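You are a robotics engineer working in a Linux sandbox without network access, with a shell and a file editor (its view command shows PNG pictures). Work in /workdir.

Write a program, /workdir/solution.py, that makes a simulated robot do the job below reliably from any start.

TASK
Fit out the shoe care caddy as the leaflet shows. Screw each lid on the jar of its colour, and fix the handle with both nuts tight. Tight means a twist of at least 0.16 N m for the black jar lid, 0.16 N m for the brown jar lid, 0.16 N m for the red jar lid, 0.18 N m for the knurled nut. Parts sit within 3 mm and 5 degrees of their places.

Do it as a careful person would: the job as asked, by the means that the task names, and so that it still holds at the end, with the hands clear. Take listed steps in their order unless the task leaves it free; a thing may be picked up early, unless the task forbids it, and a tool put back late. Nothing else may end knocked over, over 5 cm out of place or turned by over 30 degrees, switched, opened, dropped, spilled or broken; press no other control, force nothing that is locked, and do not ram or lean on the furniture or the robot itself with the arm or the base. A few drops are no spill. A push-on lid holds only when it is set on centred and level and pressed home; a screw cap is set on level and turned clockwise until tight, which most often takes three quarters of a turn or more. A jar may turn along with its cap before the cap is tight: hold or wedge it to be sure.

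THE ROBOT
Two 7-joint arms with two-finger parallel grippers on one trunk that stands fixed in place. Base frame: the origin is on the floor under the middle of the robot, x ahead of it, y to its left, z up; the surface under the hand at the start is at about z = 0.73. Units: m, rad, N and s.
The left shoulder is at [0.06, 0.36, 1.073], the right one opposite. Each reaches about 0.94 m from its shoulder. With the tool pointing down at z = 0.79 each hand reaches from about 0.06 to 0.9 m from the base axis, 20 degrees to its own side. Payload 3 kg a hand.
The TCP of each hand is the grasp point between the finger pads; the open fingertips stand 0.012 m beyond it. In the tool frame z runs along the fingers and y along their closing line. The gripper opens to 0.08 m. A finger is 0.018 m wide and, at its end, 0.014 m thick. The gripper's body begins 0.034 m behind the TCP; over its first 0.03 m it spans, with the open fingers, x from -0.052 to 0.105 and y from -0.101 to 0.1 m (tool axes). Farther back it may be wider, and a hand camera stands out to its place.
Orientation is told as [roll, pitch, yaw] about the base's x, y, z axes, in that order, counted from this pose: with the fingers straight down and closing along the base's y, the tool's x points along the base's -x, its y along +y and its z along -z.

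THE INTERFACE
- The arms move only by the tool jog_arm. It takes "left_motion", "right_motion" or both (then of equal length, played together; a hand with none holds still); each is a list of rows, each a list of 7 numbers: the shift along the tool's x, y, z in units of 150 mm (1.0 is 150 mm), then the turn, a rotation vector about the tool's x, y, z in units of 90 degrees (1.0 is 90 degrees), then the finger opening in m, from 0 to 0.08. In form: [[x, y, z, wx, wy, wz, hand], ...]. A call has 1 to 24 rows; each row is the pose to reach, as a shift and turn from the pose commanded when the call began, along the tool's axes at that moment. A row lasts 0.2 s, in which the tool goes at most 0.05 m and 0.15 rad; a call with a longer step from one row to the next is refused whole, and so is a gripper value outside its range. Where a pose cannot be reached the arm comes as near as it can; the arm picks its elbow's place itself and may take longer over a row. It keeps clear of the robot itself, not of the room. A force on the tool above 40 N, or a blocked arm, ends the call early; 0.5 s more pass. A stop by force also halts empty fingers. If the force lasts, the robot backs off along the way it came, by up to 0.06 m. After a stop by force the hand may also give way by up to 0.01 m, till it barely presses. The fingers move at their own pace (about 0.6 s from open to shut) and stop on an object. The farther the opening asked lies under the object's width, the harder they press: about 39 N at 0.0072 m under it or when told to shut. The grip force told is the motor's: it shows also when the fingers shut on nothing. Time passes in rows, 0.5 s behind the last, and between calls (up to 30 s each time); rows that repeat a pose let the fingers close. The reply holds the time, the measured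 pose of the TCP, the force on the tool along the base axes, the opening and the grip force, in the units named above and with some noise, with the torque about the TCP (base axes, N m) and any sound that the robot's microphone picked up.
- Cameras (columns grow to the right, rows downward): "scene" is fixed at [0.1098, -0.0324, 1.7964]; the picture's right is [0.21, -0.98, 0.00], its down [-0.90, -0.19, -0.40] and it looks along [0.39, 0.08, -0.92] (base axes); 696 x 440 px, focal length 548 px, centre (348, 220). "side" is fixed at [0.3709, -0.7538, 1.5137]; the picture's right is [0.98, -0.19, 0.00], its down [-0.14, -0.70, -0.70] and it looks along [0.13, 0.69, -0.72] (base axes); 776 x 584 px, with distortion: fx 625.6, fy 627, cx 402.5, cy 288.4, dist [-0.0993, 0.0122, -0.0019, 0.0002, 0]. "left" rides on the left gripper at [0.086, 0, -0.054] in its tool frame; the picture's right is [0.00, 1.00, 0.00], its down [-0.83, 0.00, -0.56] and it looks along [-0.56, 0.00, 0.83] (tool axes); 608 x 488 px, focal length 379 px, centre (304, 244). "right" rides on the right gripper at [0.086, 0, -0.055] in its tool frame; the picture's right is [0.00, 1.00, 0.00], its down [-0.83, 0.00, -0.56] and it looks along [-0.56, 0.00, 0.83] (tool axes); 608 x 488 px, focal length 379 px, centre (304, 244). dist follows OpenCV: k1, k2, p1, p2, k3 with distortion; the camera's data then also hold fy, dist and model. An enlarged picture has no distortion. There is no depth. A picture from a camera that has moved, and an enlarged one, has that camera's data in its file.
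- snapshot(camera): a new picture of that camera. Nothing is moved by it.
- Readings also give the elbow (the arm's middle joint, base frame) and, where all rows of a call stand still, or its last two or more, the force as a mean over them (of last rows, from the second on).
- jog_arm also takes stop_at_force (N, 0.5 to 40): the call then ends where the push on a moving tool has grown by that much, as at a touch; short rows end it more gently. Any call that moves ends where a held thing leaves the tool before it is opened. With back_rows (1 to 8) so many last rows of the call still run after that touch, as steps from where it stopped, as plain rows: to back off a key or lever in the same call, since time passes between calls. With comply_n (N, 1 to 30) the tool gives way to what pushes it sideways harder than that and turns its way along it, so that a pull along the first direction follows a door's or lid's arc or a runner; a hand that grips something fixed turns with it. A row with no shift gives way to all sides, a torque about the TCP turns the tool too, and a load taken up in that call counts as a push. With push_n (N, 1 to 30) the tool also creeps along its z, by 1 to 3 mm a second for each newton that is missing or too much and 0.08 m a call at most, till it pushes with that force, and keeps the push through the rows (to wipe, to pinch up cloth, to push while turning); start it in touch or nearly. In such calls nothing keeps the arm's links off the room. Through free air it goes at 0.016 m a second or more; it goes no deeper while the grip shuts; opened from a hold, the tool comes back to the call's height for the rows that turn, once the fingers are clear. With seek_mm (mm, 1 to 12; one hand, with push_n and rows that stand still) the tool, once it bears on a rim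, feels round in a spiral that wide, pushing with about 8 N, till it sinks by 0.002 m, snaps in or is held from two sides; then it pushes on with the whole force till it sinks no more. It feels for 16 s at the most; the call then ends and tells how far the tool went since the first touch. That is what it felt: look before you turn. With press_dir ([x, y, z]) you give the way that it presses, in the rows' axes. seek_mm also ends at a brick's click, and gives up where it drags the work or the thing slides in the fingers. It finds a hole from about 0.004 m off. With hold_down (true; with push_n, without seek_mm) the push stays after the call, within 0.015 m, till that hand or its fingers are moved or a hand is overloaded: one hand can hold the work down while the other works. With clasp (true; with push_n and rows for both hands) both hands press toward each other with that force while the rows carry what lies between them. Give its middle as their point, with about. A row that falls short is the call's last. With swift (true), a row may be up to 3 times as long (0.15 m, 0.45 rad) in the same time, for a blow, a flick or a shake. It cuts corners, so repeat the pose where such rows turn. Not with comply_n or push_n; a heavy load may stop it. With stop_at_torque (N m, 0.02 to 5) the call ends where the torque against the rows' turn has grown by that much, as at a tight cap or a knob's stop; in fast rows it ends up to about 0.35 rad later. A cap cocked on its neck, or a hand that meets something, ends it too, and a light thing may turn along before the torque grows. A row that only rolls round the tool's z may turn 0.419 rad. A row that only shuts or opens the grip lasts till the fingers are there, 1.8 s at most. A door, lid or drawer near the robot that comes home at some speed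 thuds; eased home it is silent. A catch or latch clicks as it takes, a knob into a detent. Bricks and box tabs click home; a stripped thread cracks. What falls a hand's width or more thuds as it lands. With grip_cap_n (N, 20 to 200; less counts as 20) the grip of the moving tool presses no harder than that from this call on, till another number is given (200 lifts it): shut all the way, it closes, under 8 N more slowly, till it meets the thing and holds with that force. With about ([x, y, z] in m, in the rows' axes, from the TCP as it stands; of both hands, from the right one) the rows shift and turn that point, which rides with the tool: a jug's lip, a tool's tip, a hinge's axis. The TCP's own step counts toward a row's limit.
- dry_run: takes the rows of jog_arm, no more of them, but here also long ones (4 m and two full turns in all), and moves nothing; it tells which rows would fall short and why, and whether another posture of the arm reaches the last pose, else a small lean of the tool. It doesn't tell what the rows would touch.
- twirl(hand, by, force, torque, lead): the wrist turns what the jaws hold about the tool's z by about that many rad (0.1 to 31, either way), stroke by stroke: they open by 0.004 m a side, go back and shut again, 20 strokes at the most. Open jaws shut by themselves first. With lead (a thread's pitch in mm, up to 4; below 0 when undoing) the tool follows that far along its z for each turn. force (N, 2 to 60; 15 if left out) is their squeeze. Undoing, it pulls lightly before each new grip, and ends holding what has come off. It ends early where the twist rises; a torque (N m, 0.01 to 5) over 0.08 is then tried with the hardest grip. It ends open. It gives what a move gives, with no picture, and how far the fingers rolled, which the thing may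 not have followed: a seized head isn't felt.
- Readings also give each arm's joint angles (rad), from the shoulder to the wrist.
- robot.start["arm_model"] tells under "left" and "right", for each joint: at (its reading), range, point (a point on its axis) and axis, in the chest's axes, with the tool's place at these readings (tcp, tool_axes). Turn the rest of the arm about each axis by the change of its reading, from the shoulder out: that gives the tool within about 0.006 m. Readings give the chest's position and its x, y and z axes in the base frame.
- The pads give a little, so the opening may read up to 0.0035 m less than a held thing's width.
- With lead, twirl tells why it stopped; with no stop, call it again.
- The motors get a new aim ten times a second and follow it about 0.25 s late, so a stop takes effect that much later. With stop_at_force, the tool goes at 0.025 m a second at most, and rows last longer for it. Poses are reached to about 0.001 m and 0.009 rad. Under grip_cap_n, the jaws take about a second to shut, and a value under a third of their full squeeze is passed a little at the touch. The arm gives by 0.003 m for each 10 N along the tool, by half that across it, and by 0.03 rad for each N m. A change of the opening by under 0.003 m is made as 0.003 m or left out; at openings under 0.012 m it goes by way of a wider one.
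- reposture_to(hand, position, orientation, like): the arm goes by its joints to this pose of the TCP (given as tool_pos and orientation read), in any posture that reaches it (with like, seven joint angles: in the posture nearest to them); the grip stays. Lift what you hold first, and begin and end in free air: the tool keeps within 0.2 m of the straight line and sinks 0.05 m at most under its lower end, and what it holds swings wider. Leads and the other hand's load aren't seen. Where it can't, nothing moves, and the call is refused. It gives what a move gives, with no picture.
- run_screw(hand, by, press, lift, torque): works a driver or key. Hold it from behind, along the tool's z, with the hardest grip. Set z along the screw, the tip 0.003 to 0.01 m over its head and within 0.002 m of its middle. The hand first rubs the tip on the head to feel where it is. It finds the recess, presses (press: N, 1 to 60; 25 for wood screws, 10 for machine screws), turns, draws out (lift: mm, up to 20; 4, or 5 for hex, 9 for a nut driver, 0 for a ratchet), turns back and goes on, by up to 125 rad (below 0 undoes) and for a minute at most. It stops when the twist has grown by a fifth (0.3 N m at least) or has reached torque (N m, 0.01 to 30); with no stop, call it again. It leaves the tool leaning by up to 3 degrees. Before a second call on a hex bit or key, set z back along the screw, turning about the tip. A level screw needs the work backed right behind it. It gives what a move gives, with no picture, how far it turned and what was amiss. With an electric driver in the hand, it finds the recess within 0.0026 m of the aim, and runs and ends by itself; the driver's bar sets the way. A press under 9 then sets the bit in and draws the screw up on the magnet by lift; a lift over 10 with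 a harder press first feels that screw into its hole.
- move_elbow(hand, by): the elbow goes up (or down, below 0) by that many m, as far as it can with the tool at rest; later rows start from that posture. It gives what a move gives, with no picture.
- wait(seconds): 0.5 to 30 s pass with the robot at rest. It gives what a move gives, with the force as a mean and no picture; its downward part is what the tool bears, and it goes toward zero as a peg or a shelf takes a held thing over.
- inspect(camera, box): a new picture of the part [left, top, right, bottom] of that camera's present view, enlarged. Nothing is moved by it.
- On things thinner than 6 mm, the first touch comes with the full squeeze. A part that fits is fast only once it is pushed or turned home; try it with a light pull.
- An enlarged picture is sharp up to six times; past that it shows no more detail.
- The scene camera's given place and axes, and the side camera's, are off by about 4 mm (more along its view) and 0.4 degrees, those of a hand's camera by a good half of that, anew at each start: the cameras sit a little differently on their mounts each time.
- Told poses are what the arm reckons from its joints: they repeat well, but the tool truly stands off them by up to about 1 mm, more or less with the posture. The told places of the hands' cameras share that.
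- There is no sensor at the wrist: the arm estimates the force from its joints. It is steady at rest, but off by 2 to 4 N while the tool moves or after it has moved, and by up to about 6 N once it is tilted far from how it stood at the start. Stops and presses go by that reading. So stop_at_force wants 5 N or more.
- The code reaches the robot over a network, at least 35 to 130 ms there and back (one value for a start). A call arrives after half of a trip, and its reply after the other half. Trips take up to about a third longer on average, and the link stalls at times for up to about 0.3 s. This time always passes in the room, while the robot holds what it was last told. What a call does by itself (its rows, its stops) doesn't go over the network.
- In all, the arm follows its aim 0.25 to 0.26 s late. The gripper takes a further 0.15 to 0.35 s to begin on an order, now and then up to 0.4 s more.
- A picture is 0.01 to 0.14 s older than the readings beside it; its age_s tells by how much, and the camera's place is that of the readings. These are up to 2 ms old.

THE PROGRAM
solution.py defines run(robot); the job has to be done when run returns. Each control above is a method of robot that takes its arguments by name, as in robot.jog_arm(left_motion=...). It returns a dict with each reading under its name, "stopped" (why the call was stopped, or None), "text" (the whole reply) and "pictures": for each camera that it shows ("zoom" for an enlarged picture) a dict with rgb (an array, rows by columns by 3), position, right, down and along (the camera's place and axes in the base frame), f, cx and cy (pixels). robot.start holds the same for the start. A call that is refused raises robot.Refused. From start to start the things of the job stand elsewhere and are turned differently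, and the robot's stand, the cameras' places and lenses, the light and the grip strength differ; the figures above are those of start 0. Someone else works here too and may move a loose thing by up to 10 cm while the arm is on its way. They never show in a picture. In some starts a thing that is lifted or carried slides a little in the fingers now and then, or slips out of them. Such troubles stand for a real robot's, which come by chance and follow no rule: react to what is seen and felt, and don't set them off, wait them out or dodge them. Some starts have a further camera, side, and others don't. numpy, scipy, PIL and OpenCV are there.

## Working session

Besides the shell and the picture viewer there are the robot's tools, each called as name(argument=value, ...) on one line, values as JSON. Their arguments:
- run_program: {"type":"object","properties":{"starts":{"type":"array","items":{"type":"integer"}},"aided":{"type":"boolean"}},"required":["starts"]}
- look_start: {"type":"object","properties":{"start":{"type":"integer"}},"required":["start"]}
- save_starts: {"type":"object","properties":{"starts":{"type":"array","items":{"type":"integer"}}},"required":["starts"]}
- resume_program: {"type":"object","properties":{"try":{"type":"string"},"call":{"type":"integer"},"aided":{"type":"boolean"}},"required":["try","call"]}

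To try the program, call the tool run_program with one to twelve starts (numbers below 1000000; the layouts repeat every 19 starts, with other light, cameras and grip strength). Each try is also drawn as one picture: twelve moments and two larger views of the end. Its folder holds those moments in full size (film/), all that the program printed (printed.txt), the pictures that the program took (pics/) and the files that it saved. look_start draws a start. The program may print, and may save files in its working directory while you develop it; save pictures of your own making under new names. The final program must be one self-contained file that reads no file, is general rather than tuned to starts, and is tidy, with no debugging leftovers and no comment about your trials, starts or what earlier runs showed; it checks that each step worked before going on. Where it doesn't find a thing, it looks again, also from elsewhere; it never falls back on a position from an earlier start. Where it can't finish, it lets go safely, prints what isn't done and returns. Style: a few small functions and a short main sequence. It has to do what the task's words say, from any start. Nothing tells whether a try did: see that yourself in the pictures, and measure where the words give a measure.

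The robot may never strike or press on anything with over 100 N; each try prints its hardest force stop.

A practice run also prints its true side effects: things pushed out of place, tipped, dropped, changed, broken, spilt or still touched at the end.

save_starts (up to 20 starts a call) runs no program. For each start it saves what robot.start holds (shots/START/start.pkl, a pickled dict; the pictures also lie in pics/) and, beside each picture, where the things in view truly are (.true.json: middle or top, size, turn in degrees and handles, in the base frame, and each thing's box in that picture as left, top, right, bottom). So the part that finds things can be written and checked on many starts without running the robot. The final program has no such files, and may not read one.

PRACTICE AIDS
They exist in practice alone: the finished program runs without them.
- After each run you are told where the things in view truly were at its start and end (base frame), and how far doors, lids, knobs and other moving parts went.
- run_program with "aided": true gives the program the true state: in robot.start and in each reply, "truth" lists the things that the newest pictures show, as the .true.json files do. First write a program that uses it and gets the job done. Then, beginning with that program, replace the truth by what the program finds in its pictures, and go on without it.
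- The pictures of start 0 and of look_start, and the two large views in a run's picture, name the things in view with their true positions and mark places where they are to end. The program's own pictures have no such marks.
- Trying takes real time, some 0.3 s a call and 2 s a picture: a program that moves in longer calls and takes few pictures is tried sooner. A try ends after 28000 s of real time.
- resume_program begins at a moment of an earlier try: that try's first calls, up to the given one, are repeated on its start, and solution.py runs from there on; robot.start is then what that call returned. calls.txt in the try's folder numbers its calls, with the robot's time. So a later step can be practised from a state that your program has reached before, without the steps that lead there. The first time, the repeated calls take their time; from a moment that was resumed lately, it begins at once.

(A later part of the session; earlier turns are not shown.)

```bash
cd /workdir && cat src/f_*.py src/g_*.py
```

```text
# ---------------------------------------------------------------- finding things

def likeness(tints, tint):
    return np.exp(-np.sum((tints - np.float32(tint)) ** 2, -1) / (2 * 0.25 ** 2))


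class Sweep:
    """What the views agree on in space: level grids, one over the other, of edges in eight directions and of tints.

    Edges that the `former` views show as well do not count."""
    CELL, LAYER = 0.003, 0.0055

    def __init__(self, views, low, high, former=()):
        self.views, self.former, self.low, self.layers = views, former, np.array(low), []
        self.size = np.ceil((np.array(high) - low)[:2] / self.CELL).astype(int)
        self.grid = np.dstack([*np.mgrid[:2 * self.size[0], :2 * self.size[1]] - 0.5, np.zeros(2 * self.size)]) * self.CELL / 2 + low

    def layer(self, views, points):
        total, count = np.zeros((8 + len(TINTS), *self.size), np.float32), 0.3
        for view in views:
            coarse = points[4::8, 4::8]
            seen = view.shows(coarse.reshape(-1, 3)).reshape(coarse.shape[:2]).astype(np.float32)
            if seen.any():
                seen, tints = cv2.resize(cv2.erode(seen, None), self.size[::-1]), view.tints(points[::2, ::2])
                total += seen * np.array([*self.directions(view, points), *(likeness(tints, tint) for tint in TINTS.values())])
                count = count + seen
        return total / np.maximum(count, 2.3)

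    def volume(self, count):
        """The lowest layers, so many of them."""
        while len(self.layers) < count:
            points = self.grid + UP * len(self.layers) * self.LAYER
            self.layers.append(self.layer(self.views, points))
            self.layers[-1][:8] -= np.maximum(self.layer(self.former, points)[:8], 0)
        return np.stack(self.layers[:count], 1)

    @staticmethod
    def directions(view, points):
        pixels = view.pixels(points).astype(np.float32)
        image = np.log(np.maximum(view.sample(pixels), 0) + 15)
        dx, dy = cv2.Sobel(image, -1, 0, 1), cv2.Sobel(image, -1, 1, 0)
        a, b = np.einsum("ijk,ijk->ij", dx - dy, dx + dy), 2 * np.einsum("ijk,ijk->ij", dx, dy)
        power = np.hypot(a, b) + 1e-6
        strength = power / (power + 0.12) * np.sqrt(power / cv2.dilate(power, np.ones((3, 3)))) * cv2.remap(view.news, pixels, None, cv2.INTER_NEAREST)
        maps = [strength * np.maximum(-(a * np.cos(angle) + b * np.sin(angle)) / power, 0) ** 2 for angle in np.arange(8, dtype=np.float32) * np.pi / 4]
        maps = np.array([cv2.dilate(one, np.ones((4, 4)))[1::2, 1::2] for one in maps])
        return maps - maps.mean(0)

    def votes(self, shape, R, yaws, tint):
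        """For a shape tilted by R and turned by each yaw, the cells that speak for it: their grid, layer, x and y, from under its middle."""
        index = shape.contour(shape.middle + R[2])
        index = index[np.abs(shape.tangents[index] @ R[2]) < 0.6]
        index = index[np.linspace(0, len(index) - 1, 60 * bool(len(index))).astype(int)]
        points, tangents = np.vstack([shape.points[index], np.repeat(shape.crown, 2 * bool(tint), 0)]), shape.tangents[index] @ R.T
        for yaw in yaws:
            T = resting(shape, turn(UP * yaw) @ R)
            grids = np.round((np.arctan2(tangents[:, 1], tangents[:, 0]) + yaw) * 8 / np.pi) % 8
            grids = np.r_[grids, [8 + list(TINTS.values()).index(tint) for _ in points[len(index):]]]
            yield T, np.c_[grids, np.round(place(T, points) / [self.CELL, self.CELL, self.LAYER])[:, [2, 0, 1]]].astype(int)

    def search(self, shape, R, yaws, floors, tint=None):
        """Scores and poses, best first, for a shape tilted by R, turned by one of the yaws and lying on one of the lowest layers."""
        rim, (width, length) = int(shape.radius / self.CELL) + 2, self.size
        volume = np.pad(self.volume(floors + 1 + int(np.ptp(shape.cloud @ R[2]) / self.LAYER)), ((0, 0), (0, 1), (rim, rim), (rim, rim)))
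        best, which, poses = np.full((floors, *self.size), -99.0, np.float32), np.zeros((floors, *self.size), int), []
        for T, votes in self.votes(shape, R, yaws, tint):
            score = np.zeros_like(best)
            for grid, z, x, y in votes + [0, 0, rim, rim]:
                score += volume[grid, z:z + floors, x:x + width, y:y + length]
            which[score > best], best = len(poses), np.maximum(best, score)
            poses.append(T)
        peaks = np.argwhere(best == maximum_filter(best, 5))
        return [(best[z, x, y] / 60, moved(poses[which[z, x, y]], self.low + [x * self.CELL, y * self.CELL, z * self.LAYER]))
                for z, x, y in peaks[np.argsort(-best[tuple(peaks.T)])[:150]]]


def resting(shape, R):
    """The pose at which a shape so turned rests on the origin."""
    return pose([*-(R @ shape.middle)[:2], -(shape.cloud @ R[2]).min()], R)


def raised(direction):
    """The least turn that makes a direction point up."""
    return turn(unit(np.cross(direction, UP) + [1e-9, 0, 0]) * np.arccos(np.clip(direction[2], -1, 1)))


def tilts(part):
    """Ways that a part may lie, from its six sides on, that differ by more than its edges can be told apart."""
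    steps, kept, seen = np.arange(3000) + 0.5, [], []
    height, corners = 1 - steps / 1500, (part.shape.cloud - part.shape.middle)[::5]
    spiral = np.c_[np.sqrt(1 - height ** 2)[:, None] * np.c_[np.cos(2.4 * steps), np.sin(2.4 * steps)], height]
    for up in np.vstack([np.eye(3)[::-1], -np.eye(3), spiral]):
        if np.ptp(corners @ up) < 0.11 and (not seen or np.abs(corners @ (up - seen).T).max(0).min() > min(0.008, 0.3 * part.shape.radius)):
            kept.append(raised(up))
            seen += [S[:3, :3] @ up for S in part.turns]
    return kept


def spacing(shape, T, others):
    """How far a shape at this pose stays from the nearest of the others, up to 0.01 m; below 0, how deep it enters."""
    def gap(one, other, M):
        return -0.01 if other.gap(place(M, one.core), 0.001) < 0 else other.gap(place(M, one.cloud), 0.01)

    return min([0.01] + [min(gap(shape, other, inv(S) @ T), gap(other, shape, inv(T) @ S)) for other, S in others
                         if np.linalg.norm(place(S, other.middle) - place(T, shape.middle)) < other.radius + shape.radius + 0.01])


def nearest(views, point, others):
    """The views that show a place best."""
    views = [view for view in views if view.shows(point[None] + UP * 0.01, others[:1])[0]]
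    return sorted(views, key=lambda view: np.linalg.norm(view.T[:3, 3] - point))[:10]


def judge(part, guess, views, others):
    """How well edges and colour bear out the part near a guess (0 to 1; tilted counts less), and its pose."""
    views = nearest(views, place(guess, part.shape.middle), others)
    T, share = fit(part.shape, guess, views, 0.005, (0.01, 0.25), others) if len(views) > 1 else (guess, 0.0)
    crown = place(T, part.shape.crown)
    tints = [view.tints(crown[seen]) for view in views for seen in [view.shows(crown, others)] if seen.any()]
    if part.tint and tints and T[2, 2] > 0.7 and part.tint != max(TINTS.values(), key=lambda tint: likeness(np.median(np.vstack(tints), 0), tint)):
        share *= 0.55
    return 0.0 if spacing(part.shape, T, others) < -0.002 else share - min(3 * (1 - T[2, 2]), 0.03), T


def climb(part, best, views, others):
    """Better a judged pose that is nearly right by trying it turned this way and that."""
    before = 0.3
    while before + 0.02 < best[0] < 0.65:
        before, T = best
        swings = 0.35 * np.array([[0, 0, 0], [1, 0, 0], [-1, 0, 0], [0, 1, 0], [0, -1, 0]])
        best = max([best] + [judge(part, about(place(T, part.shape.middle), swing) @ T, views, others) for swing in swings], key=first)
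    if part.shape is LONG and best[0] > 0.4:
        T = levelled(best[1], part.shape.middle) if tilt(best[1]) < 0.2 else best[1]
        flips = [T @ about(0.022 * UP, np.pi * axis) for axis in np.vstack([np.zeros(3), np.eye(3)])]
        best = max([judge(part, T @ pose([x, 0, 0]), views, others) for T in flips if T[2, 2] > -0.9 for x in (-0.004, 0, 0.004)], key=first)
    return best


def locate(part, sweep, others, ways, floors):
    """The best score and pose for a part that lies in one of these ways on one of the sweep's lowest layers."""
    guesses, judged = [], [(0.0, None)]
    for R in ways:
        sides = part.sides if abs(R[2, 2]) > 0.99 else 1
        yaws = np.linspace(0, 2 * np.pi / sides, int(np.ceil(2 * np.pi * part.shape.radius / 0.008 / sides)), endpoint=False)
        guesses += sweep.search(part.shape, R, yaws, floors, part.tint)
    guesses = (T for _, T in sorted(guesses, key=first, reverse=True) if spacing(part.shape, T, others) > -0.006)
    for guess in itertools.islice(guesses, 40 if part.shape is SHORT else 12 + len(ways) // 5):
        judged.append(judge(part, guess, sweep.views, others))
        if judged[-1][0] > 0.68:
            return climb(part, judged[-1], sweep.views, others)
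    return max((climb(part, best, sweep.views, others) for best in sorted(judged, key=first)[-3:]), key=first)


# ---------------------------------------------------------------- planning

Way = collections.namedtuple("Way", "cost hand hold take put")
NO_WAY = Way(np.inf, None, None, None, None)


def ranked(bench, poses, opening, obstacles):
    """The tool poses at which the hand points downwards and is clear, with a cost for leaning and for being near things."""
    clear = [T for T in poses if T[2, 2] < -0.55 and clearance(T, opening, obstacles, 0.001) > 0.0003]
    return sorted(((0.006 / max(clearance(moved(T, UP * 0.008), opening, obstacles, 0.008), 0.0003) + 3 * (1 + T[2, 2])
                    + 2 * (clearance(T, opening, [(ROOM, bench.board)], 0.001) < 0), T) for T in clear), key=first)


def effort(hand, T):
    """The posture for a tool pose and what it costs; more on the other hand's side and where the hand has failed before."""
    q, cost = hand.posture(T)
    across = -T[1, 3] * np.sign(hand.points[0, 1])
    cost += 3 * max(across - 0.1, 0) + 12 * max(across - 0.15, 0) * (hand.side == "right")
    return q, cost + sum(np.abs(S - T)[:3, :3].max() < 0.4 and np.abs(S - T)[:3, 3].max() < 0.02 for S in hand.shunned)


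def easiest(hand, options, opening, obstacles, like=None):
    """Of ranked poses, the one that suits this hand best and that it can come to from above and from behind.

    With `like`, a tool pose, one is preferred from which the wrist has little to turn."""
    best, roll = (np.inf, None), None if like is None else hand.posture(like)[0][6]
    for cost, T in options:
        if cost < best[0]:
            q, awkward = effort(hand, T)
            cost += awkward + (0 if roll is None else 0.15 * abs(q[6] - roll))
            ways = [back(T, 0.03), back(T, 0.06), moved(T, UP * 0.03), moved(T, UP * 0.08), back(T, 0.12)]
            if (cost < best[0] and all(clearance(way, opening, obstacles, 0.001) > 0 for way in ways)
                    and all(np.isfinite(hand.posture(way)[1]) for way in (ways[-1], at_least(ways[-1], ALOFT), moved(T, UP * 0.12)))):
                best = cost, T
    return best


def landings(bench, part, goals, hold):
    """Ranked tool poses that put a part so held on one of the goals; better ones leave it in view, and a lid room to turn."""
    def hidden(T):
        M = inv(bench.caddy) @ T
        return CADDY.hides(place(M @ inv(hold.T), part.shape.top), place(M, MOUNT[:3, 3])).mean()

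    def cramped(T):
        turned_on = (about(T[:3, 3], UP * angle) @ T for angle in (-0.5, -0.2, 0.2, 0.5) if part.shape is LID)
        return sum(clearance(other, 0.066, bench.round_lid(part), 0.004) < 0.003 for other in turned_on)

    options = ranked(bench, [goal @ S @ hold.T for goal in goals for S in part.turns], hold.width + 0.006, bench.obstacles(part, part.on))
    return sorted(((cost + 3 * hidden(T) + 2 * cramped(T), T) for cost, T in options), key=first)


def grips(bench, part, start, hold):
    """Ranked tool poses that give this hold on a part lying at `start`."""
    return ranked(bench, [start @ S @ hold.T for S in part.turns], hold.gape, bench.obstacles(part))


def plan(bench, part, start, goals, holds):
    """The cheapest way to take a part that lies at `start` to one of the goals."""
    best = NO_WAY
    for hold in sorted(holds, key=first):
        takes = grips(bench, part, start, hold) if hold.cost + 1.5 < best.cost and hold.T[2, 2] < -0.55 else []
        puts = landings(bench, part, goals, hold) if takes and hold.cost + takes[0][0] + 0.75 < best.cost else []
        for hand in bench.hands:
            put_cost, put = easiest(hand, puts, hold.width + 0.006, bench.obstacles(part, part.on))
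            take_cost, take = easiest(hand, takes if put is not None else [], hold.gape, bench.obstacles(part), put)
            best = min(best, Way(hold.cost + take_cost + put_cost, hand, hold, take, put), key=first)
    return best


def endings(bench, part, hand):
    """The ways in which a hand that had got the part could put it on its spot, cheapest first."""
    ways = (Way(hold.cost + cost, hand, hold, None, put) for hold in part.holds for cost, put in
            [easiest(hand, landings(bench, part, [bench.over(part)], hold), hold.width + 0.006, bench.obstacles(part, part.on))])
    return sorted((way for way in ways if way.put is not None), key=first)[:5]


def meetings(bench, giver, other, point):
    """Poses of the giving hand that show a point of its load over the board's front, with both hands pointing inwards.

    `other`, the taking hand's pose, and the point are in the giver's tool frame."""
    apart = unit(UP - other[:3, 2])
    for yaw, roll in itertools.product((0, -0.6, 0.6), np.arange(12) * np.pi / 6):
        R = turn(UP * yaw) @ turn([np.sign(giver.points[0, 1]) * np.pi / 2, 0, 0]) @ turn(UP * roll) @ raised(apart)
        if max(R[2, 2], R[2] @ other[:3, 2]) < 0.1:
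            yield 2 + R[2, 2] + R[2] @ other[:3, 2] + abs(yaw) / 2, pose(place(bench.board, [-0.11, 0, 0.25]) - R @ point, R)


def handover(bench, part, giver, held, width, ways):
    """The best of the other hand's `ways` on from the giver's fingers, and the pose at which the giver is to offer the part."""
    best, fixed = (NO_WAY, None), bench.obstacles(part) + [(ROOM, bench.board)]
    pairs = [(way, held @ S @ way.hold.T) for way in ways for S in part.turns[::1 + len(part.turns) // 20]]
    pairs = [(way.cost + 0.01 / room + other[2, 2], way, other) for way, other in pairs if other[2, 2] < 0.6
             for room in [clearance(other, way.hold.gape, body(np.eye(4), width + 0.007))] if room > 0.003]
    for cost, way, other in sorted(pairs, key=first)[:8]:
        if all(clearance(back(other, away), way.hold.gape, body(back(np.eye(4), gone), width + 0.007)) > 0.002
               for away, gone in ((0.02, 0), (0.05, 0), (0, 0.02), (0, 0.05))):
            for lean, T in meetings(bench, giver, other, place(held, part.shape.middle)):
                total = cost + lean + sum(hand.posture(back(S, away))[1] for hand, S in ((giver, T), (way.hand, T @ other)) for away in (0, 0.12)) / 2
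                if total < best[0].cost and min(clearance(T, width, fixed), clearance(T @ other, 0.08, fixed)) > 0.01:
                    best = way._replace(cost=total, take=T @ other), T
    return best


def plan_handover(bench, part):
    """The cheapest way to pick the part up so that the other hand can take it on to its spot."""
    best, options = NO_WAY, [(hold, takes) for hold in part.spare for takes in [grips(bench, part, part.T, hold)] if takes]
    for giver, taker in (bench.hands, bench.hands[::-1]):
        ways = endings(bench, part, taker)
        picks = (Way(hold.cost + cost, giver, hold, take, None) for hold, takes in options
                 for cost, take in [easiest(giver, takes, hold.gape, bench.obstacles(part))] if take is not None)
        for pick in sorted(picks, key=first)[:40] if ways else ():
            if pick.cost + ways[0].cost + 3.5 < best.cost:
                onward = handover(bench, part, giver, inv(pick.hold.T), pick.hold.width, ways)[0]
                best = min(best, pick._replace(cost=pick.cost + onward.cost), key=first)
    return best


def cells(points):
    return np.clip((points[:, :2] + [0.2, 0.8]) / 0.004, 0, 399).astype(np.int32)


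def arch(bench, hand, part, goal):
    """Tool poses that take the held part to above a tool pose, as high as the things on the way ask for."""
    relief = np.full((400, 400), bench.board[2, 3] + 0.045, np.float32)
    for shape, T in bench.obstacles(part)[2:]:
        for corners in (place(T, solid.corners) for solid in shape.solids):
            patch = cv2.fillConvexPoly(np.zeros_like(relief), cv2.convexHull(cells(corners)[:, ::-1].copy()), corners[:, 2].max())
            relief = np.maximum(relief, patch)
    relief = cv2.dilate(relief, np.ones((9, 9)))
    path, points = hand.arc(goal), np.vstack([place(hand.held, part.shape.cloud), fingers(round(hand.opening * 1000)).cloud, PALM.cloud])
    need = [T[2, 3] + 0.018 + np.max(relief[tuple(cells(cloud).T)] - cloud[:, 2]) for T in path for cloud in [place(T, points)]]
    need[0], need[-1] = max(need[0], hand.T[2, 3]), max(need[-1], goal[2, 3])
    return [moved(T, UP * (min(max(need[:k + 2]), max(need[max(k - 1, 0):])) - T[2, 3])) for k, T in enumerate(path)]


def free_spots(bench, part, R=np.eye(3)):
    """Poses on the front of the board at which the part, turned by R, has room."""
    for y, x in itertools.product((0, 0.055, -0.055, 0.17, -0.17, 0.25, 0.33), (-0.125, -0.188)):
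        T = bench.board @ pose([x, y, 0]) @ resting(part.shape, R)
        if spacing(part.shape, T, bench.obstacles(part)[2:]) > 0.008:
            yield T


def route(bench, part):
    """A way for the part and what follows the take: "insert", "stand" it where it can be taken better, or "pass" it on."""
    way = plan(bench, part, part.T, [bench.over(part)], part.holds)
    if way.hand:
        return way, "insert"
    if part.shape not in (LONG, SHORT, DAUBER):
        spots = (T for T in free_spots(bench, part) if plan(bench, part, T, [bench.over(part)], part.holds).hand)
        way = plan(bench, part, part.T, list(itertools.islice(spots, 3)), part.holds + part.spare)
    if way.hand:
        return way, "stand"
    return plan_handover(bench, part), "pass"
```

```bash
cd /workdir && cat src/h_*.py
```

```text
# ---------------------------------------------------------------- the bench

class Bench:
    """The two hands and what they know of the things on the table."""

    def __init__(self, robot):
        self.robot, self.parts = robot, kit()
        self.hands = self.right, self.left = Hand(robot, "right"), Hand(robot, "left")
        self.board = self.caddy = None
        self.shoved, self.offering = False, []

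    def things(self, *but):
        return [(CADDY, self.caddy)] + [(part.shape, part.T) for part in self.parts if part not in but and part.T is not None] + self.offering

    def obstacles(self, *but):
        return [(BOARD, self.board), (TABLE, self.board), (RACKS, self.board), *self.things(*but)]

    def round_lid(self, lid):
        """What stands high enough to be in the way of fingers that turn a lid."""
        return [thing for thing in self.things(lid, lid.on) if thing[0] not in (LONG, SHORT)]

    def goal(self, part):
        """Where the part is to go: on the part that takes it, if there is one."""
        return part.on.T @ inv(part.on.spot) @ part.spot if part.on else self.caddy @ part.spot

    def over(self, part):
        """Where the part is let go."""
        return moved(self.goal(part), UP * part.drop)

    def use(self, hand):
        """Park the other hand, out of this one's way, unless it holds something."""
        for other in self.hands:
            if other is not hand and other.held is None and np.linalg.norm(other.T[:3, 3] - PARKED[other.side][:3, 3]) > 0.02:
                other.travel(PARKED[other.side], 0.08)
        return hand

    def find_caddy(self):
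        hand = self.use(self.right)
        for y in (0, -0.15, 0.1):
            hand.travel(vantage(np.array([0.52, y, TOP]), 0.48, 0, 0.25), 0.08)
            views = [hand.look()]
            guesses = Sweep(views, [0.25, -0.4, TOP], [0.9, 0.4, TOP]).search(CADDY, np.eye(3), np.arange(-0.6, 0.61, 0.03), 1)
            share, T = max((fit(CADDY, T, views, 0.005, (0.01, 0.01, 0.001, 0.002, 0.002, 0.05))[::-1] for _, T in guesses[:4]), key=first)
            if share > 0.65:
                return T
        raise Trouble("the caddy is not to be seen")

    def calibrate(self, hand):
        """From views of the caddy all round, find how the camera sits on the hand and what colour it gives the board."""
        views = self.use(hand).look_round(place(self.caddy, [-0.01, 0, 0.02]), 0.3, self.board)
        spread = (0.01, 0.01, 0.004, 0.002, 0.002, 0.03)
        for reach in (0.004, 0.002, 0.007):
            for view in views:
                view.T = view.told
            T, share = fit(CADDY, fit(CADDY, self.caddy, views, reach, spread)[0], views, 0.003, spread, mount=(0.002, 0.004))
            if share > 0.7:
                self.board = self.caddy = T
                wood = place(T, np.mgrid[-0.2:0.1:0.02, -0.38:0.38:0.02, 0:1].reshape(3, -1).T)
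                hand.wood = np.median(np.vstack([view.tints(wood[view.shows(wood, self.things())]) for view in views]), 0)
                hand.correction = inv(views[0].told) @ views[0].T
                for view in views:
                    view.wood = hand.wood
                return views
        raise Trouble(f"the {hand.side} camera does not agree with itself about the caddy")

    def look_at(self, x, y, distance):
        """Views of a place given in the board's frame, taken by the hand on that side."""
        target = place(self.board, [np.clip(x, -0.2, 0.06), np.clip(y, -0.4, 0.34), 0])
        return self.use(self.left if target[1] > 0.02 else self.right).look_round(target, distance, self.board)

    def sweep(self, views, x=0.0, y=0.0, reach=0.6, former=()):
        return Sweep(views, self.board[:3, 3] + [max(x - reach, -0.3), max(y - reach, -0.65), -0.011],
                     self.board[:3, 3] + [min(x + reach, 0.36), min(y + reach, 0.58), 0], former)

    def survey(self):
        """Find the caddy, then the parts, large ones first."""
        self.board = self.caddy = self.find_caddy()
        views = self.calibrate(self.right) + self.look_at(-0.07, -0.28, 0.41) + self.calibrate(self.left) + self.look_at(-0.07, 0.28, 0.41)
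        sweep = self.sweep(views)
        for part in sorted(self.parts, key=lambda part: -part.shape.radius):
            score, T = locate(part, sweep, self.things(part), [np.eye(3)], 3)
            part.T, part.sure = T if score > 0.4 else None, score > 0.62 and tilt(T) < 0.4
        views = [view.explain(self.things()) for view in views]
        for part in self.parts:
            part.former = views if part.sure else []

    def search(self, part):
        """Look for a part, however it may lie: closely where it was last known, then round there, then all over the table."""
        places = [] if part.T is None else [(*place(inv(self.board) @ part.T, part.shape.middle)[:2], distance) for distance in (0.27, 0.4)]
        for x, y, distance in places + [(x, y, 0.4) for x in (-0.12, 0.15) for y in (0.3, 0, -0.3)]:
            views = [view.explain(self.things(part)) for view in self.look_at(x, y, distance)]
            part.T = self.spot(part, views, x, y, max(distance - 0.15, part.shape.radius + 0.06))
            if part.T is not None:
                part.sure, part.inside = True, part.shape not in (LID, NUT) and self.within(part, 0.009, 12)
                return
        raise Trouble(f"the {part.name} is not to be seen")

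    def spot(self, part, views, x, y, reach):
        """The part's pose, if the views show it on its place, or standing or lying within reach of a point of the board."""
        score, T = judge(part, self.goal(part), views, self.things(part, part.on))
        if score > 0.62 and np.linalg.norm((T - self.goal(part))[:3, 3]) < 0.012:
            return T
        sweep = self.sweep(views, x, y, reach, part.former)
        for ways, floors, enough in (([np.eye(3)], 3, 0.7), (tilts(part), 13, 0.52)):
            score, T = locate(part, sweep, self.things(part), ways, floors)
            if score > enough:
                return T
        return None

    def confirm(self, part, guess, views):
        """Measure a part near a guess, whose height and tilt stand unless the views plainly tell otherwise."""
        others = self.things(part, part.on) if part.shape is LID else self.things(part)
        guess = levelled(guess, part.shape.middle) if tilt(guess) < 0.05 else guess
        T, share = refit(part.shape, guess, views, (0.003, 0.003, 0.0002, 0.002, 0.002, 0.1), (0.005, 0.005, 0.004, 0.05, 0.05, 0.1), others)
        part.sure = share > 0.5
        part.T = T if part.sure else guess
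        part.inside = part.inside and part.sure and self.within(part, 0.009, 12)
        if not part.sure:
            raise Trouble(f"the {part.name} is not where it should be")

    def shift_caddy(self, T):
        for part in self.parts:
            if part.inside:
                part.T = T @ inv(self.caddy) @ part.T
        self.caddy = T

    def track(self, views, *but, reaches=(0.002, 0.006, 0.015)):
        """Measure the caddy anew, as it may have been shoved, and move along what is in it; tells whether it was seen."""
        for reach in reaches:
            T, share = fit(CADDY, self.caddy, views, reach, (reach, reach, 0.0005, 0.002, 0.002, 5 * reach), self.things(*but)[1:])
            if share > 0.6:
                self.shift_caddy(T)
                return True
        return False

    def review(self):
        """Measure the caddy and the loose parts in it from all round."""
        views = self.look_at(0, 0, 0.3)
        if not self.track(views):
            self.shift_caddy(self.find_caddy())
            self.track(views)
        self.shoved = False
        for part in self.parts:
            if part.inside and part.shape in (LID, SPONGE, BRUSH):
                with contextlib.suppress(Trouble):
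                    self.confirm(part, part.T, views)

    def miss(self, part):
        """The shift and the turn that would take the part's middle to its place in the caddy."""
        goal = self.caddy @ part.spot
        swings = [turn_of((goal @ S)[:3, :3] @ part.T[:3, :3].T) for S in part.turns]
        swing = min(swings, key=np.linalg.norm) if len(swings) < 5 else unit(np.cross(part.T[:3, 2], UP)) * tilt(part.T)
        return place(goal, part.shape.middle) - place(part.T, part.shape.middle), swing

    def within(self, part, distance, degrees):
        shift, swing = self.miss(part)
        return np.linalg.norm(shift * [1, 1, part.shape is not LID]) < distance and np.linalg.norm(swing) < np.radians(degrees)
```

```bash
cd /workdir && cat src/i_*.py
```

```text
# ---------------------------------------------------------------- handling

def in_hand(bench, hand, part, views):
    """Measure the held part in the tool frame: it is about as it was, unless it fits plainly better slid between the pads."""
    if hand.opening < 0.002:
        hand.held = None
        raise Trouble(f"the {part.name} has slipped out of the fingers")
    views = [view.on_tool([(CADDY, bench.caddy), *bench.offering]) for view in views]
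    shape = SQUEEZED if part.shape is SPONGE and hand.width > 0.05 else part.shape
    hand.held = refit(shape, hand.held, views, (0.001, 0.0005, 0.0005, 0.004, 0.006, 0.004), (0.01, 0.001, 0.01, 0.02, 0.15, 0.02),
                      hinge=inv(hand.held)[:3, 3])[0]
    part.T = hand.T @ hand.held


def take(bench, part, way):
    """Come up to the part, looking at it on the way, and grip it."""
    hand, hold = bench.use(way.hand), way.hold
    hand.shunned.append(way.take)
    hand.travel(back(way.take, 0.12), hold.gape)
    views = [hand.look()]
    hand.jog(back(way.take, 0.06), rest=1)
    bench.confirm(part, way.take @ inv(hold.T), views + [hand.look()])
    grip = part.T @ hold.T
    if np.linalg.norm(grip[:3, 3] - way.take[:3, 3]) > 0.003 and clearance(grip, hold.gape, bench.obstacles(part)) < 0:
        raise Trouble(f"the {part.name} needs another hold")
    part.sure = part.inside = False
    hand.jog(back(grip, 0.025))
    hand.jog(grip, stop_at_force=8, rest=1)
    if np.linalg.norm(grip[:3, 3] - hand.T[:3, 3]) > 0.003:
        raise Trouble(f"the fingers met something on their way to the {part.name}")
    hand.jog(hand.T, 0.0, rest=2)
    if not 0.5 * hold.width < hand.opening < hold.width + 0.003:
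        raise Trouble(f"the fingers did not close on the {part.name}")
    hand.held, hand.width = inv(hand.T) @ part.T, hold.width
    hand.shunned.pop()
    in_hand(bench, hand, part, [hand.look()])
    return hand


def carry(bench, hand, part, goal):
    """Bring the held part over whatever is in the way and down to a tool pose; gives two views taken on the way down."""
    views = []
    for leg in (arch(bench, hand, part, goal), goal):
        stopped = hand.jog(leg, rest=2)
        part.T = hand.T @ hand.held
        if stopped or hand.opening < 0.002:
            raise Trouble(f"the {part.name} did not get there: {stopped}")
        views.append(hand.look())
    in_hand(bench, hand, part, views[-1:])
    return views


def lower(hand, path, feel=False):
    """Go down a path, as far as a touch allows, and feel for the way on if asked to; tells whether it got near the end."""
    tare = hand.force
    hand.jog(path, step=0.005, stop_at_force=10, rest=1)
    if feel and hand.opening > 0.002 and hand.T[2, 3] > path[-1][2, 3] + 0.007:
        hand.jog(hand.T, rest=1, push_n=10, seek_mm=3, press_dir=(-hand.T[2, :3]).tolist())
        hand.jog(hand.bearing(tare, 0), exact=True)
    return hand.T[2, 3] < path[-1][2, 3] + 0.007


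def withdraw(bench, hand, part):
    """Draw the hand off and see where the part has come to rest."""
    views, start, guess = [], hand.T, part.T
    for away in (0.05, 0.12):
        hand.jog(back(start, away), rest=2)
        views.append(hand.look())
    bench.shoved = part.inside and not bench.track(views)
    bench.confirm(part, guess, views)


def let_go(hand, part):
    part.T, hand.held = hand.T @ hand.held, None
    hand.release(hand.width + 0.007)


def way_in(part):
    """The last stretch to a part's spot, as poses in the spot's frame.

    The long divider comes down askew between the studs; a short one is laid against the long one before it meets the front wall."""
    if part.shape is LONG:
        steps = [(0, 38, 0.25), (0, 38, 0)]
    elif part.shape is SHORT:
        steps = [(-2.5, 52, 0), (-2.5, 40, 0), (1.3, 39, 0), (1.3, 27, 0)]
    else:
        steps = [(0, 1000 * part.drop + height, 0) for height in ((25, 12) if part.shape in (LID, NUT) else (46, 38))]
    return [pose([x / 1000, 0, z / 1000], turn(UP * yaw)) for x, z, yaw in [*steps, (steps[-1][0], 1000 * part.drop, 0)]]


def insert(bench, hand, part, put):
    """Carry the held part to the caddy, lower it onto its spot and let go."""
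    facing = min(part.turns, key=lambda S: np.linalg.norm((bench.goal(part) @ S - put @ hand.held)[:3, :3]))
    steps = way_in(part)
    hand.shunned.append(put)
    views = carry(bench, hand, part, bench.goal(part) @ steps[0] @ facing @ inv(hand.held))
    for _ in range(3):
        for view in views:
            view.screens.append((part.shape, view.told @ inv(MOUNT) @ hand.held))
        bench.shoved = not bench.track(views, part)
        if bench.shoved:
            raise Trouble("the caddy is not where it was")
        path = [bench.goal(part) @ step @ facing @ inv(hand.held) for step in steps]
        ends = (moved(path[-1], UP * lift) for lift in np.arange(5) * 0.001)
        path[-1] = next((T for T in ends if clearance(moved(T, UP * 0.001), hand.opening + 0.004, bench.obstacles(part, part.on)) > 0), None)
        if path[-1] is None:
            raise Trouble(f"the {part.name} sits badly in the fingers")
        hand.jog(path[0])
        hand.settle(path[1])
        if lower(hand, path[2:], feel=part.drop < 0):
            hand.shunned.pop()
            let_go(hand, part)
            part.T = part.T @ inv(facing)
            part.T[2, 3] = part.T[2, 3] if part.shape in (LID, NUT) else bench.goal(part)[2, 3]
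            return
        part.T = hand.T @ hand.held
        hand.jog(moved(hand.T, UP * (path[0][2, 3] - hand.T[2, 3])), rest=2)
        views = [hand.look()]
        in_hand(bench, hand, part, views)
    raise Trouble(f"the {part.name} does not go in")


def set_down(bench, hand, part, spots):
    """Put the held part on the first of these places that the hand can get to."""
    for spot in spots:
        options = landings(bench, part, [moved(spot, UP * 0.002)], Hold(0, inv(hand.held), hand.width, hand.width))
        put = easiest(hand, options, hand.width + 0.006, bench.obstacles(part), hand.T)[1]
        if put is not None:
            spot = put @ hand.held
            carry(bench, hand, part, moved(put, UP * 0.04))
            lower(hand, [moved(spot @ inv(hand.held), -UP * 0.004)])
            let_go(hand, part)
            return withdraw(bench, hand, part)
    raise Trouble(f"there is no room to set the {part.name} down")


def pass_on(bench, giver, part):
    """Hand the held part over to the other hand; gives that hand's way."""
    taker = next(hand for hand in bench.hands if hand is not giver)
    planned = giver.held
    way, offer = handover(bench, part, giver, planned, giver.width, endings(bench, part, taker))
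    if offer is None:
        raise Trouble(f"the {part.name} cannot be handed over")
    carry(bench, giver, part, offer)
    bench.offering = body(giver.T, giver.opening)
    take(bench, part, way._replace(take=part.T @ inv(offer @ planned) @ way.take))
    giver.held, bench.offering = None, []
    giver.release(giver.width + 0.007)
    giver.jog(back(giver.T, 0.12))
    bench.use(taker)
    return way


def slide(bench, part, motion):
    """Press on top of the part with shut fingers and slide it by this motion."""
    middle = place(part.T, part.shape.middle)
    top = np.r_[middle[:2], place(part.T, part.shape.cloud)[:, 2].max() + TIP + 0.001]
    obstacles = bench.obstacles(part)
    options = ranked(bench, [pose(top, downward(yaw)) for yaw in np.arange(12) * np.pi / 6], 0.0, obstacles)
    (_, touch), hand = min(((easiest(hand, options, 0.0, obstacles), hand) for hand in bench.hands), key=lambda pair: pair[0][0])
    if touch is None:
        raise Trouble(f"no hand can get at the {part.name}")
    bench.use(hand).travel(moved(touch, UP * 0.005), 0.02 if part.shape is SPONGE else 0.0)
    tare = hand.force
    hand.jog(moved(touch, -UP * 0.002), step=0.002, rest=1)
    for _ in range(2):
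        hand.jog(hand.bearing(tare, 6), exact=True, rest=1)
    hand.settle(motion @ hand.T, 0.0005)
    hand.jog(moved(hand.T, UP * 0.01), exact=True)
    hand.jog(moved(hand.T, UP * 0.01), 0.06)
    part.T = motion @ part.T
    withdraw(bench, hand, part)


def nudge(bench, part):
    """Slide a part that is nearly in its place the rest of the way."""
    shift, swing = bench.miss(part)
    slide(bench, part, pose(shift * [1, 1, 0]) @ about(place(part.T, part.shape.middle), UP * swing[2]))


def move(bench, part):
    """Take the part and put it on its spot, or first on a place from which that is possible."""
    way, step = route(bench, part)
    if not way.hand:
        part.sure = False
        raise Trouble(f"no hand can take the {part.name} as it lies")
    seated = part.shape in (LID, NUT) and bench.within(part, 0.011, 8)
    hand = take(bench, part, way)
    if step == "stand":
        return set_down(bench, hand, part, [way.put @ inv(way.hold.T), *free_spots(bench, part)])
    if step == "pass":
        way = pass_on(bench, hand, part)
    if seated:
        let_go(way.hand, part)
    else:
        insert(bench, way.hand, part, way.put)
    if part.shape in (LID, NUT):
        (screw_lid if part.shape is LID else screw_nut)(bench, way.hand, part)
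    part.inside = True
    withdraw(bench, way.hand, part)


# ---------------------------------------------------------------- screwing

PITCH = 0.004
WIDE = 0.063


def gaze(bench, hand, part):
    """Measure a part that is being screwed on, and the caddy; gives the part's height over its seat."""
    views = [hand.look()]
    bench.track(views, reaches=(0.002,))
    part.T, share = refit(part.shape, levelled(part.T, part.shape.middle), views, (0.002, 0.002, 0.0007, 0.004, 0.004, 0.001),
                          (0.004, 0.004, 0.005, 0.02, 0.02, 0.001), bench.things(part, part.on))
    if share < 0.35:
        raise Trouble(f"the {part.name} is not where it should be")
    if part.on:
        part.on.T[:2, 3] = part.T[:2, 3]
    return part.T[2, 3] - (bench.caddy @ part.spot)[2, 3]


def lid_hold(bench, point, yaw):
    """The tool pose that holds a lid standing on this point, with the fingertips clear of the dividers."""
    return pose([*point[:2], max(point[2] + 0.0075, bench.caddy[2, 3] + 0.0553) + TIP], downward(yaw))


def window(bench, hand, lid):
    """The yaws, in clockwise order, through which the open hand can turn round the seated lid."""
    def free(angle):
        T = lid_hold(bench, (bench.caddy @ lid.spot)[:3, 3], heading(hand.T) + angle)
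        return (hand.range[6, 0] + 0.2 < hand.q[6] - hand.sign * angle < hand.range[6, 1] - 0.2
                and clearance(T, WIDE, bench.round_lid(lid), 0.004) > 0.003)

    runs = [list(run) for clear, run in itertools.groupby(np.arange(2.2, -2.2, -0.03), free) if clear]
    runs = [run for run in runs if len(run) > 7 and run[0] > -0.25 and run[-1] < 0.25]
    if not runs:
        raise Trouble(f"the hand has no room to turn the {lid.name}")
    return heading(hand.T) + np.linspace(runs[0][0], runs[0][-1], 2 + int(len(runs[0]) * 0.22))[:20]


def stroke(bench, hand, lid, yaws, push):
    """Grip the lid, slide its jar to the middle, press and turn, then open and turn back; gives the turn that it counts for."""
    tare, seat = hand.force, (bench.caddy @ lid.spot)[:3, 3]
    grip, centred = (lid_hold(bench, [*point[:2], lid.T[2, 3]], yaws[0]) for point in (lid.T[:3, 3], seat))
    hand.jog([grip, grip, grip, centred, moved(centred, -UP * GIVE * push)], [WIDE, 0, 0, 0, 0], step=0.004, rest=1, exact=True)
    if abs(hand.opening - 0.055) > 0.003:
        raise Trouble(f"the fingers did not close on the {lid.name}")
    start = hand.bearing(tare, push)
    path = [moved(about(start[:3, 3], UP * angle) @ start, UP * PITCH * angle / (2 * np.pi)) for angle in yaws - yaws[0]]
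    stopped = hand.jog(path, rest=1, exact=True, stop_at_torque=0.45)
    turned_by = -turn_of(hand.T[:3, :3] @ start[:3, :3].T)[2]
    lid.T[:3, 3] = *seat[:2], max(lid.T[2, 3] - PITCH * turned_by / (2 * np.pi), seat[2])
    eased = pose([*seat[:2], hand.T[2, 3]], hand.T[:3, :3])
    way_back = [lid_hold(bench, lid.T[:3, 3], yaw) for yaw in (yaws[0] - turned_by / 2, yaws[0])]
    hand.jog([eased, eased, eased, eased, *way_back], [0, 0, WIDE, WIDE, WIDE, WIDE], rest=1, exact=True)
    return max(turned_by, 1.3 if stopped else 0.2)


def screw_lid(bench, hand, lid):
    """Turn the lid till it sinks no more. Near its seat, press so hard that only a tight lid takes the jar along."""
    hand.jog(lid_hold(bench, lid.T[:3, 3], heading(hand.T)), WIDE, rest=1)
    yaws = window(bench, hand, lid)
    hand.jog([lid_hold(bench, lid.T[:3, 3], yaw) for yaw in np.linspace(heading(hand.T), yaws[0], 3)], rest=1)
    level, idle = gaze(bench, hand, lid), 0.0
    while level > 0.0035 or idle < 2.5:
        if idle > 10 or level > 0.012:
            raise Trouble(f"the {lid.name} does not run down")
        due = idle + 1.25
        while idle < due:
            idle += stroke(bench, hand, lid, yaws, 20 if level <= 0.0035 or idle > 2.5 else 9)
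        height = gaze(bench, hand, lid)
        if height < level - 0.0005:
            level, idle = height, 0.0
    for _ in range(3):
        if not bench.within(lid, 0.001, 5):
            stroke(bench, hand, lid, yaws[:1], 0)
            gaze(bench, hand, lid)


def screw_nut(bench, hand, nut):
    """Run the nut down, centring the hand on it between the spells."""
    gaze(bench, hand, nut)
    for spell in range(12):
        hand.jog(pose(nut.T[:3, 3] + UP * nut.holds[0].T[2, 3], downward(heading(hand.T))), rest=1)
        held = inv(hand.T) @ nut.T
        stopped = hand.read(bench.robot.twirl(hand=hand.side, by=9.0 if spell else 5.0, force=15, torque=0.3, lead=1.0))["stopped"]
        hand.jaws, nut.T = hand.opening, hand.T @ held
        if gaze(bench, hand, nut) < 0.002 and stopped and "torque asked" in stopped:
            return
    raise Trouble("the nut does not get tight")


# ---------------------------------------------------------------- the job

def back_off(bench, part, home=None):
    """Draw the empty hands up, and have a hand that still holds the part set it down: where it came from, or where there is room."""
    bench.offering = []
    for hand in sorted(bench.hands, key=lambda hand: hand.held is not None):
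        hand.jog(hand.T, rest=3)
        if hand.held is not None and hand.opening > 0.002:
            homes = [home] if home is not None and tilt(home) < 0.05 else []
            stands = [] if part.shape in (LONG, SHORT, DAUBER) else free_spots(bench, part)
            lies = (T for yaw in (0, np.pi / 2, -np.pi / 2) for T in free_spots(bench, part, downward(yaw) @ hand.held[:3, :3]))
            with contextlib.suppress(Trouble, bench.robot.Refused):
                set_down(bench, bench.use(hand), part, itertools.chain(homes, stands, lies))
        hand.held = None
        if hand.T[2, 3] < ALOFT - 0.03 or hand.T[2, 2] > -0.9:
            hand.jog(hand.T, min(max(hand.jaws, hand.opening + 0.008), 0.08), rest=2)
            hand.jog(back(hand.T, 0.06))


def fit_in(bench, part):
    """Get one part onto its spot, finding it anew after each mishap."""
    trims = 0
    for _ in range(16):
        home = part.T
        try:
            if bench.shoved:
                bench.review()
            elif not part.sure:
                bench.search(part)
            elif not part.inside:
                move(bench, part)
            elif trims < 3 and not bench.within(part, part.slack, 3.5):
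                trims += 1
                (move if part.shape in (LID, NUT) else nudge)(bench, part)
            else:
                shift, swing = bench.miss(part)
                print(f"{part.name}: {1000 * np.linalg.norm(shift):.1f} mm and {np.degrees(np.linalg.norm(swing)):.1f} degrees off its place")
                return
        except (Trouble, bench.robot.Refused) as trouble:
            print(trouble)
            back_off(bench, part, home)
    raise Trouble(f"the {part.name} could not be fitted")


def run(robot):
    bench = Bench(robot)
    try:
        bench.survey()
        for index, part in enumerate(bench.parts):
            if part.shape is HANDLE:
                bench.review()
                for earlier in bench.parts[:index]:
                    if not (earlier.inside and bench.within(earlier, 0.0022, 4)):
                        fit_in(bench, earlier)
            fit_in(bench, part)
    except (Trouble, robot.Refused) as trouble:
        print(f"Stopping: {trouble}. Not done: {', '.join(part.name for part in bench.parts if not part.inside)}.")
    bench.use(None)
```

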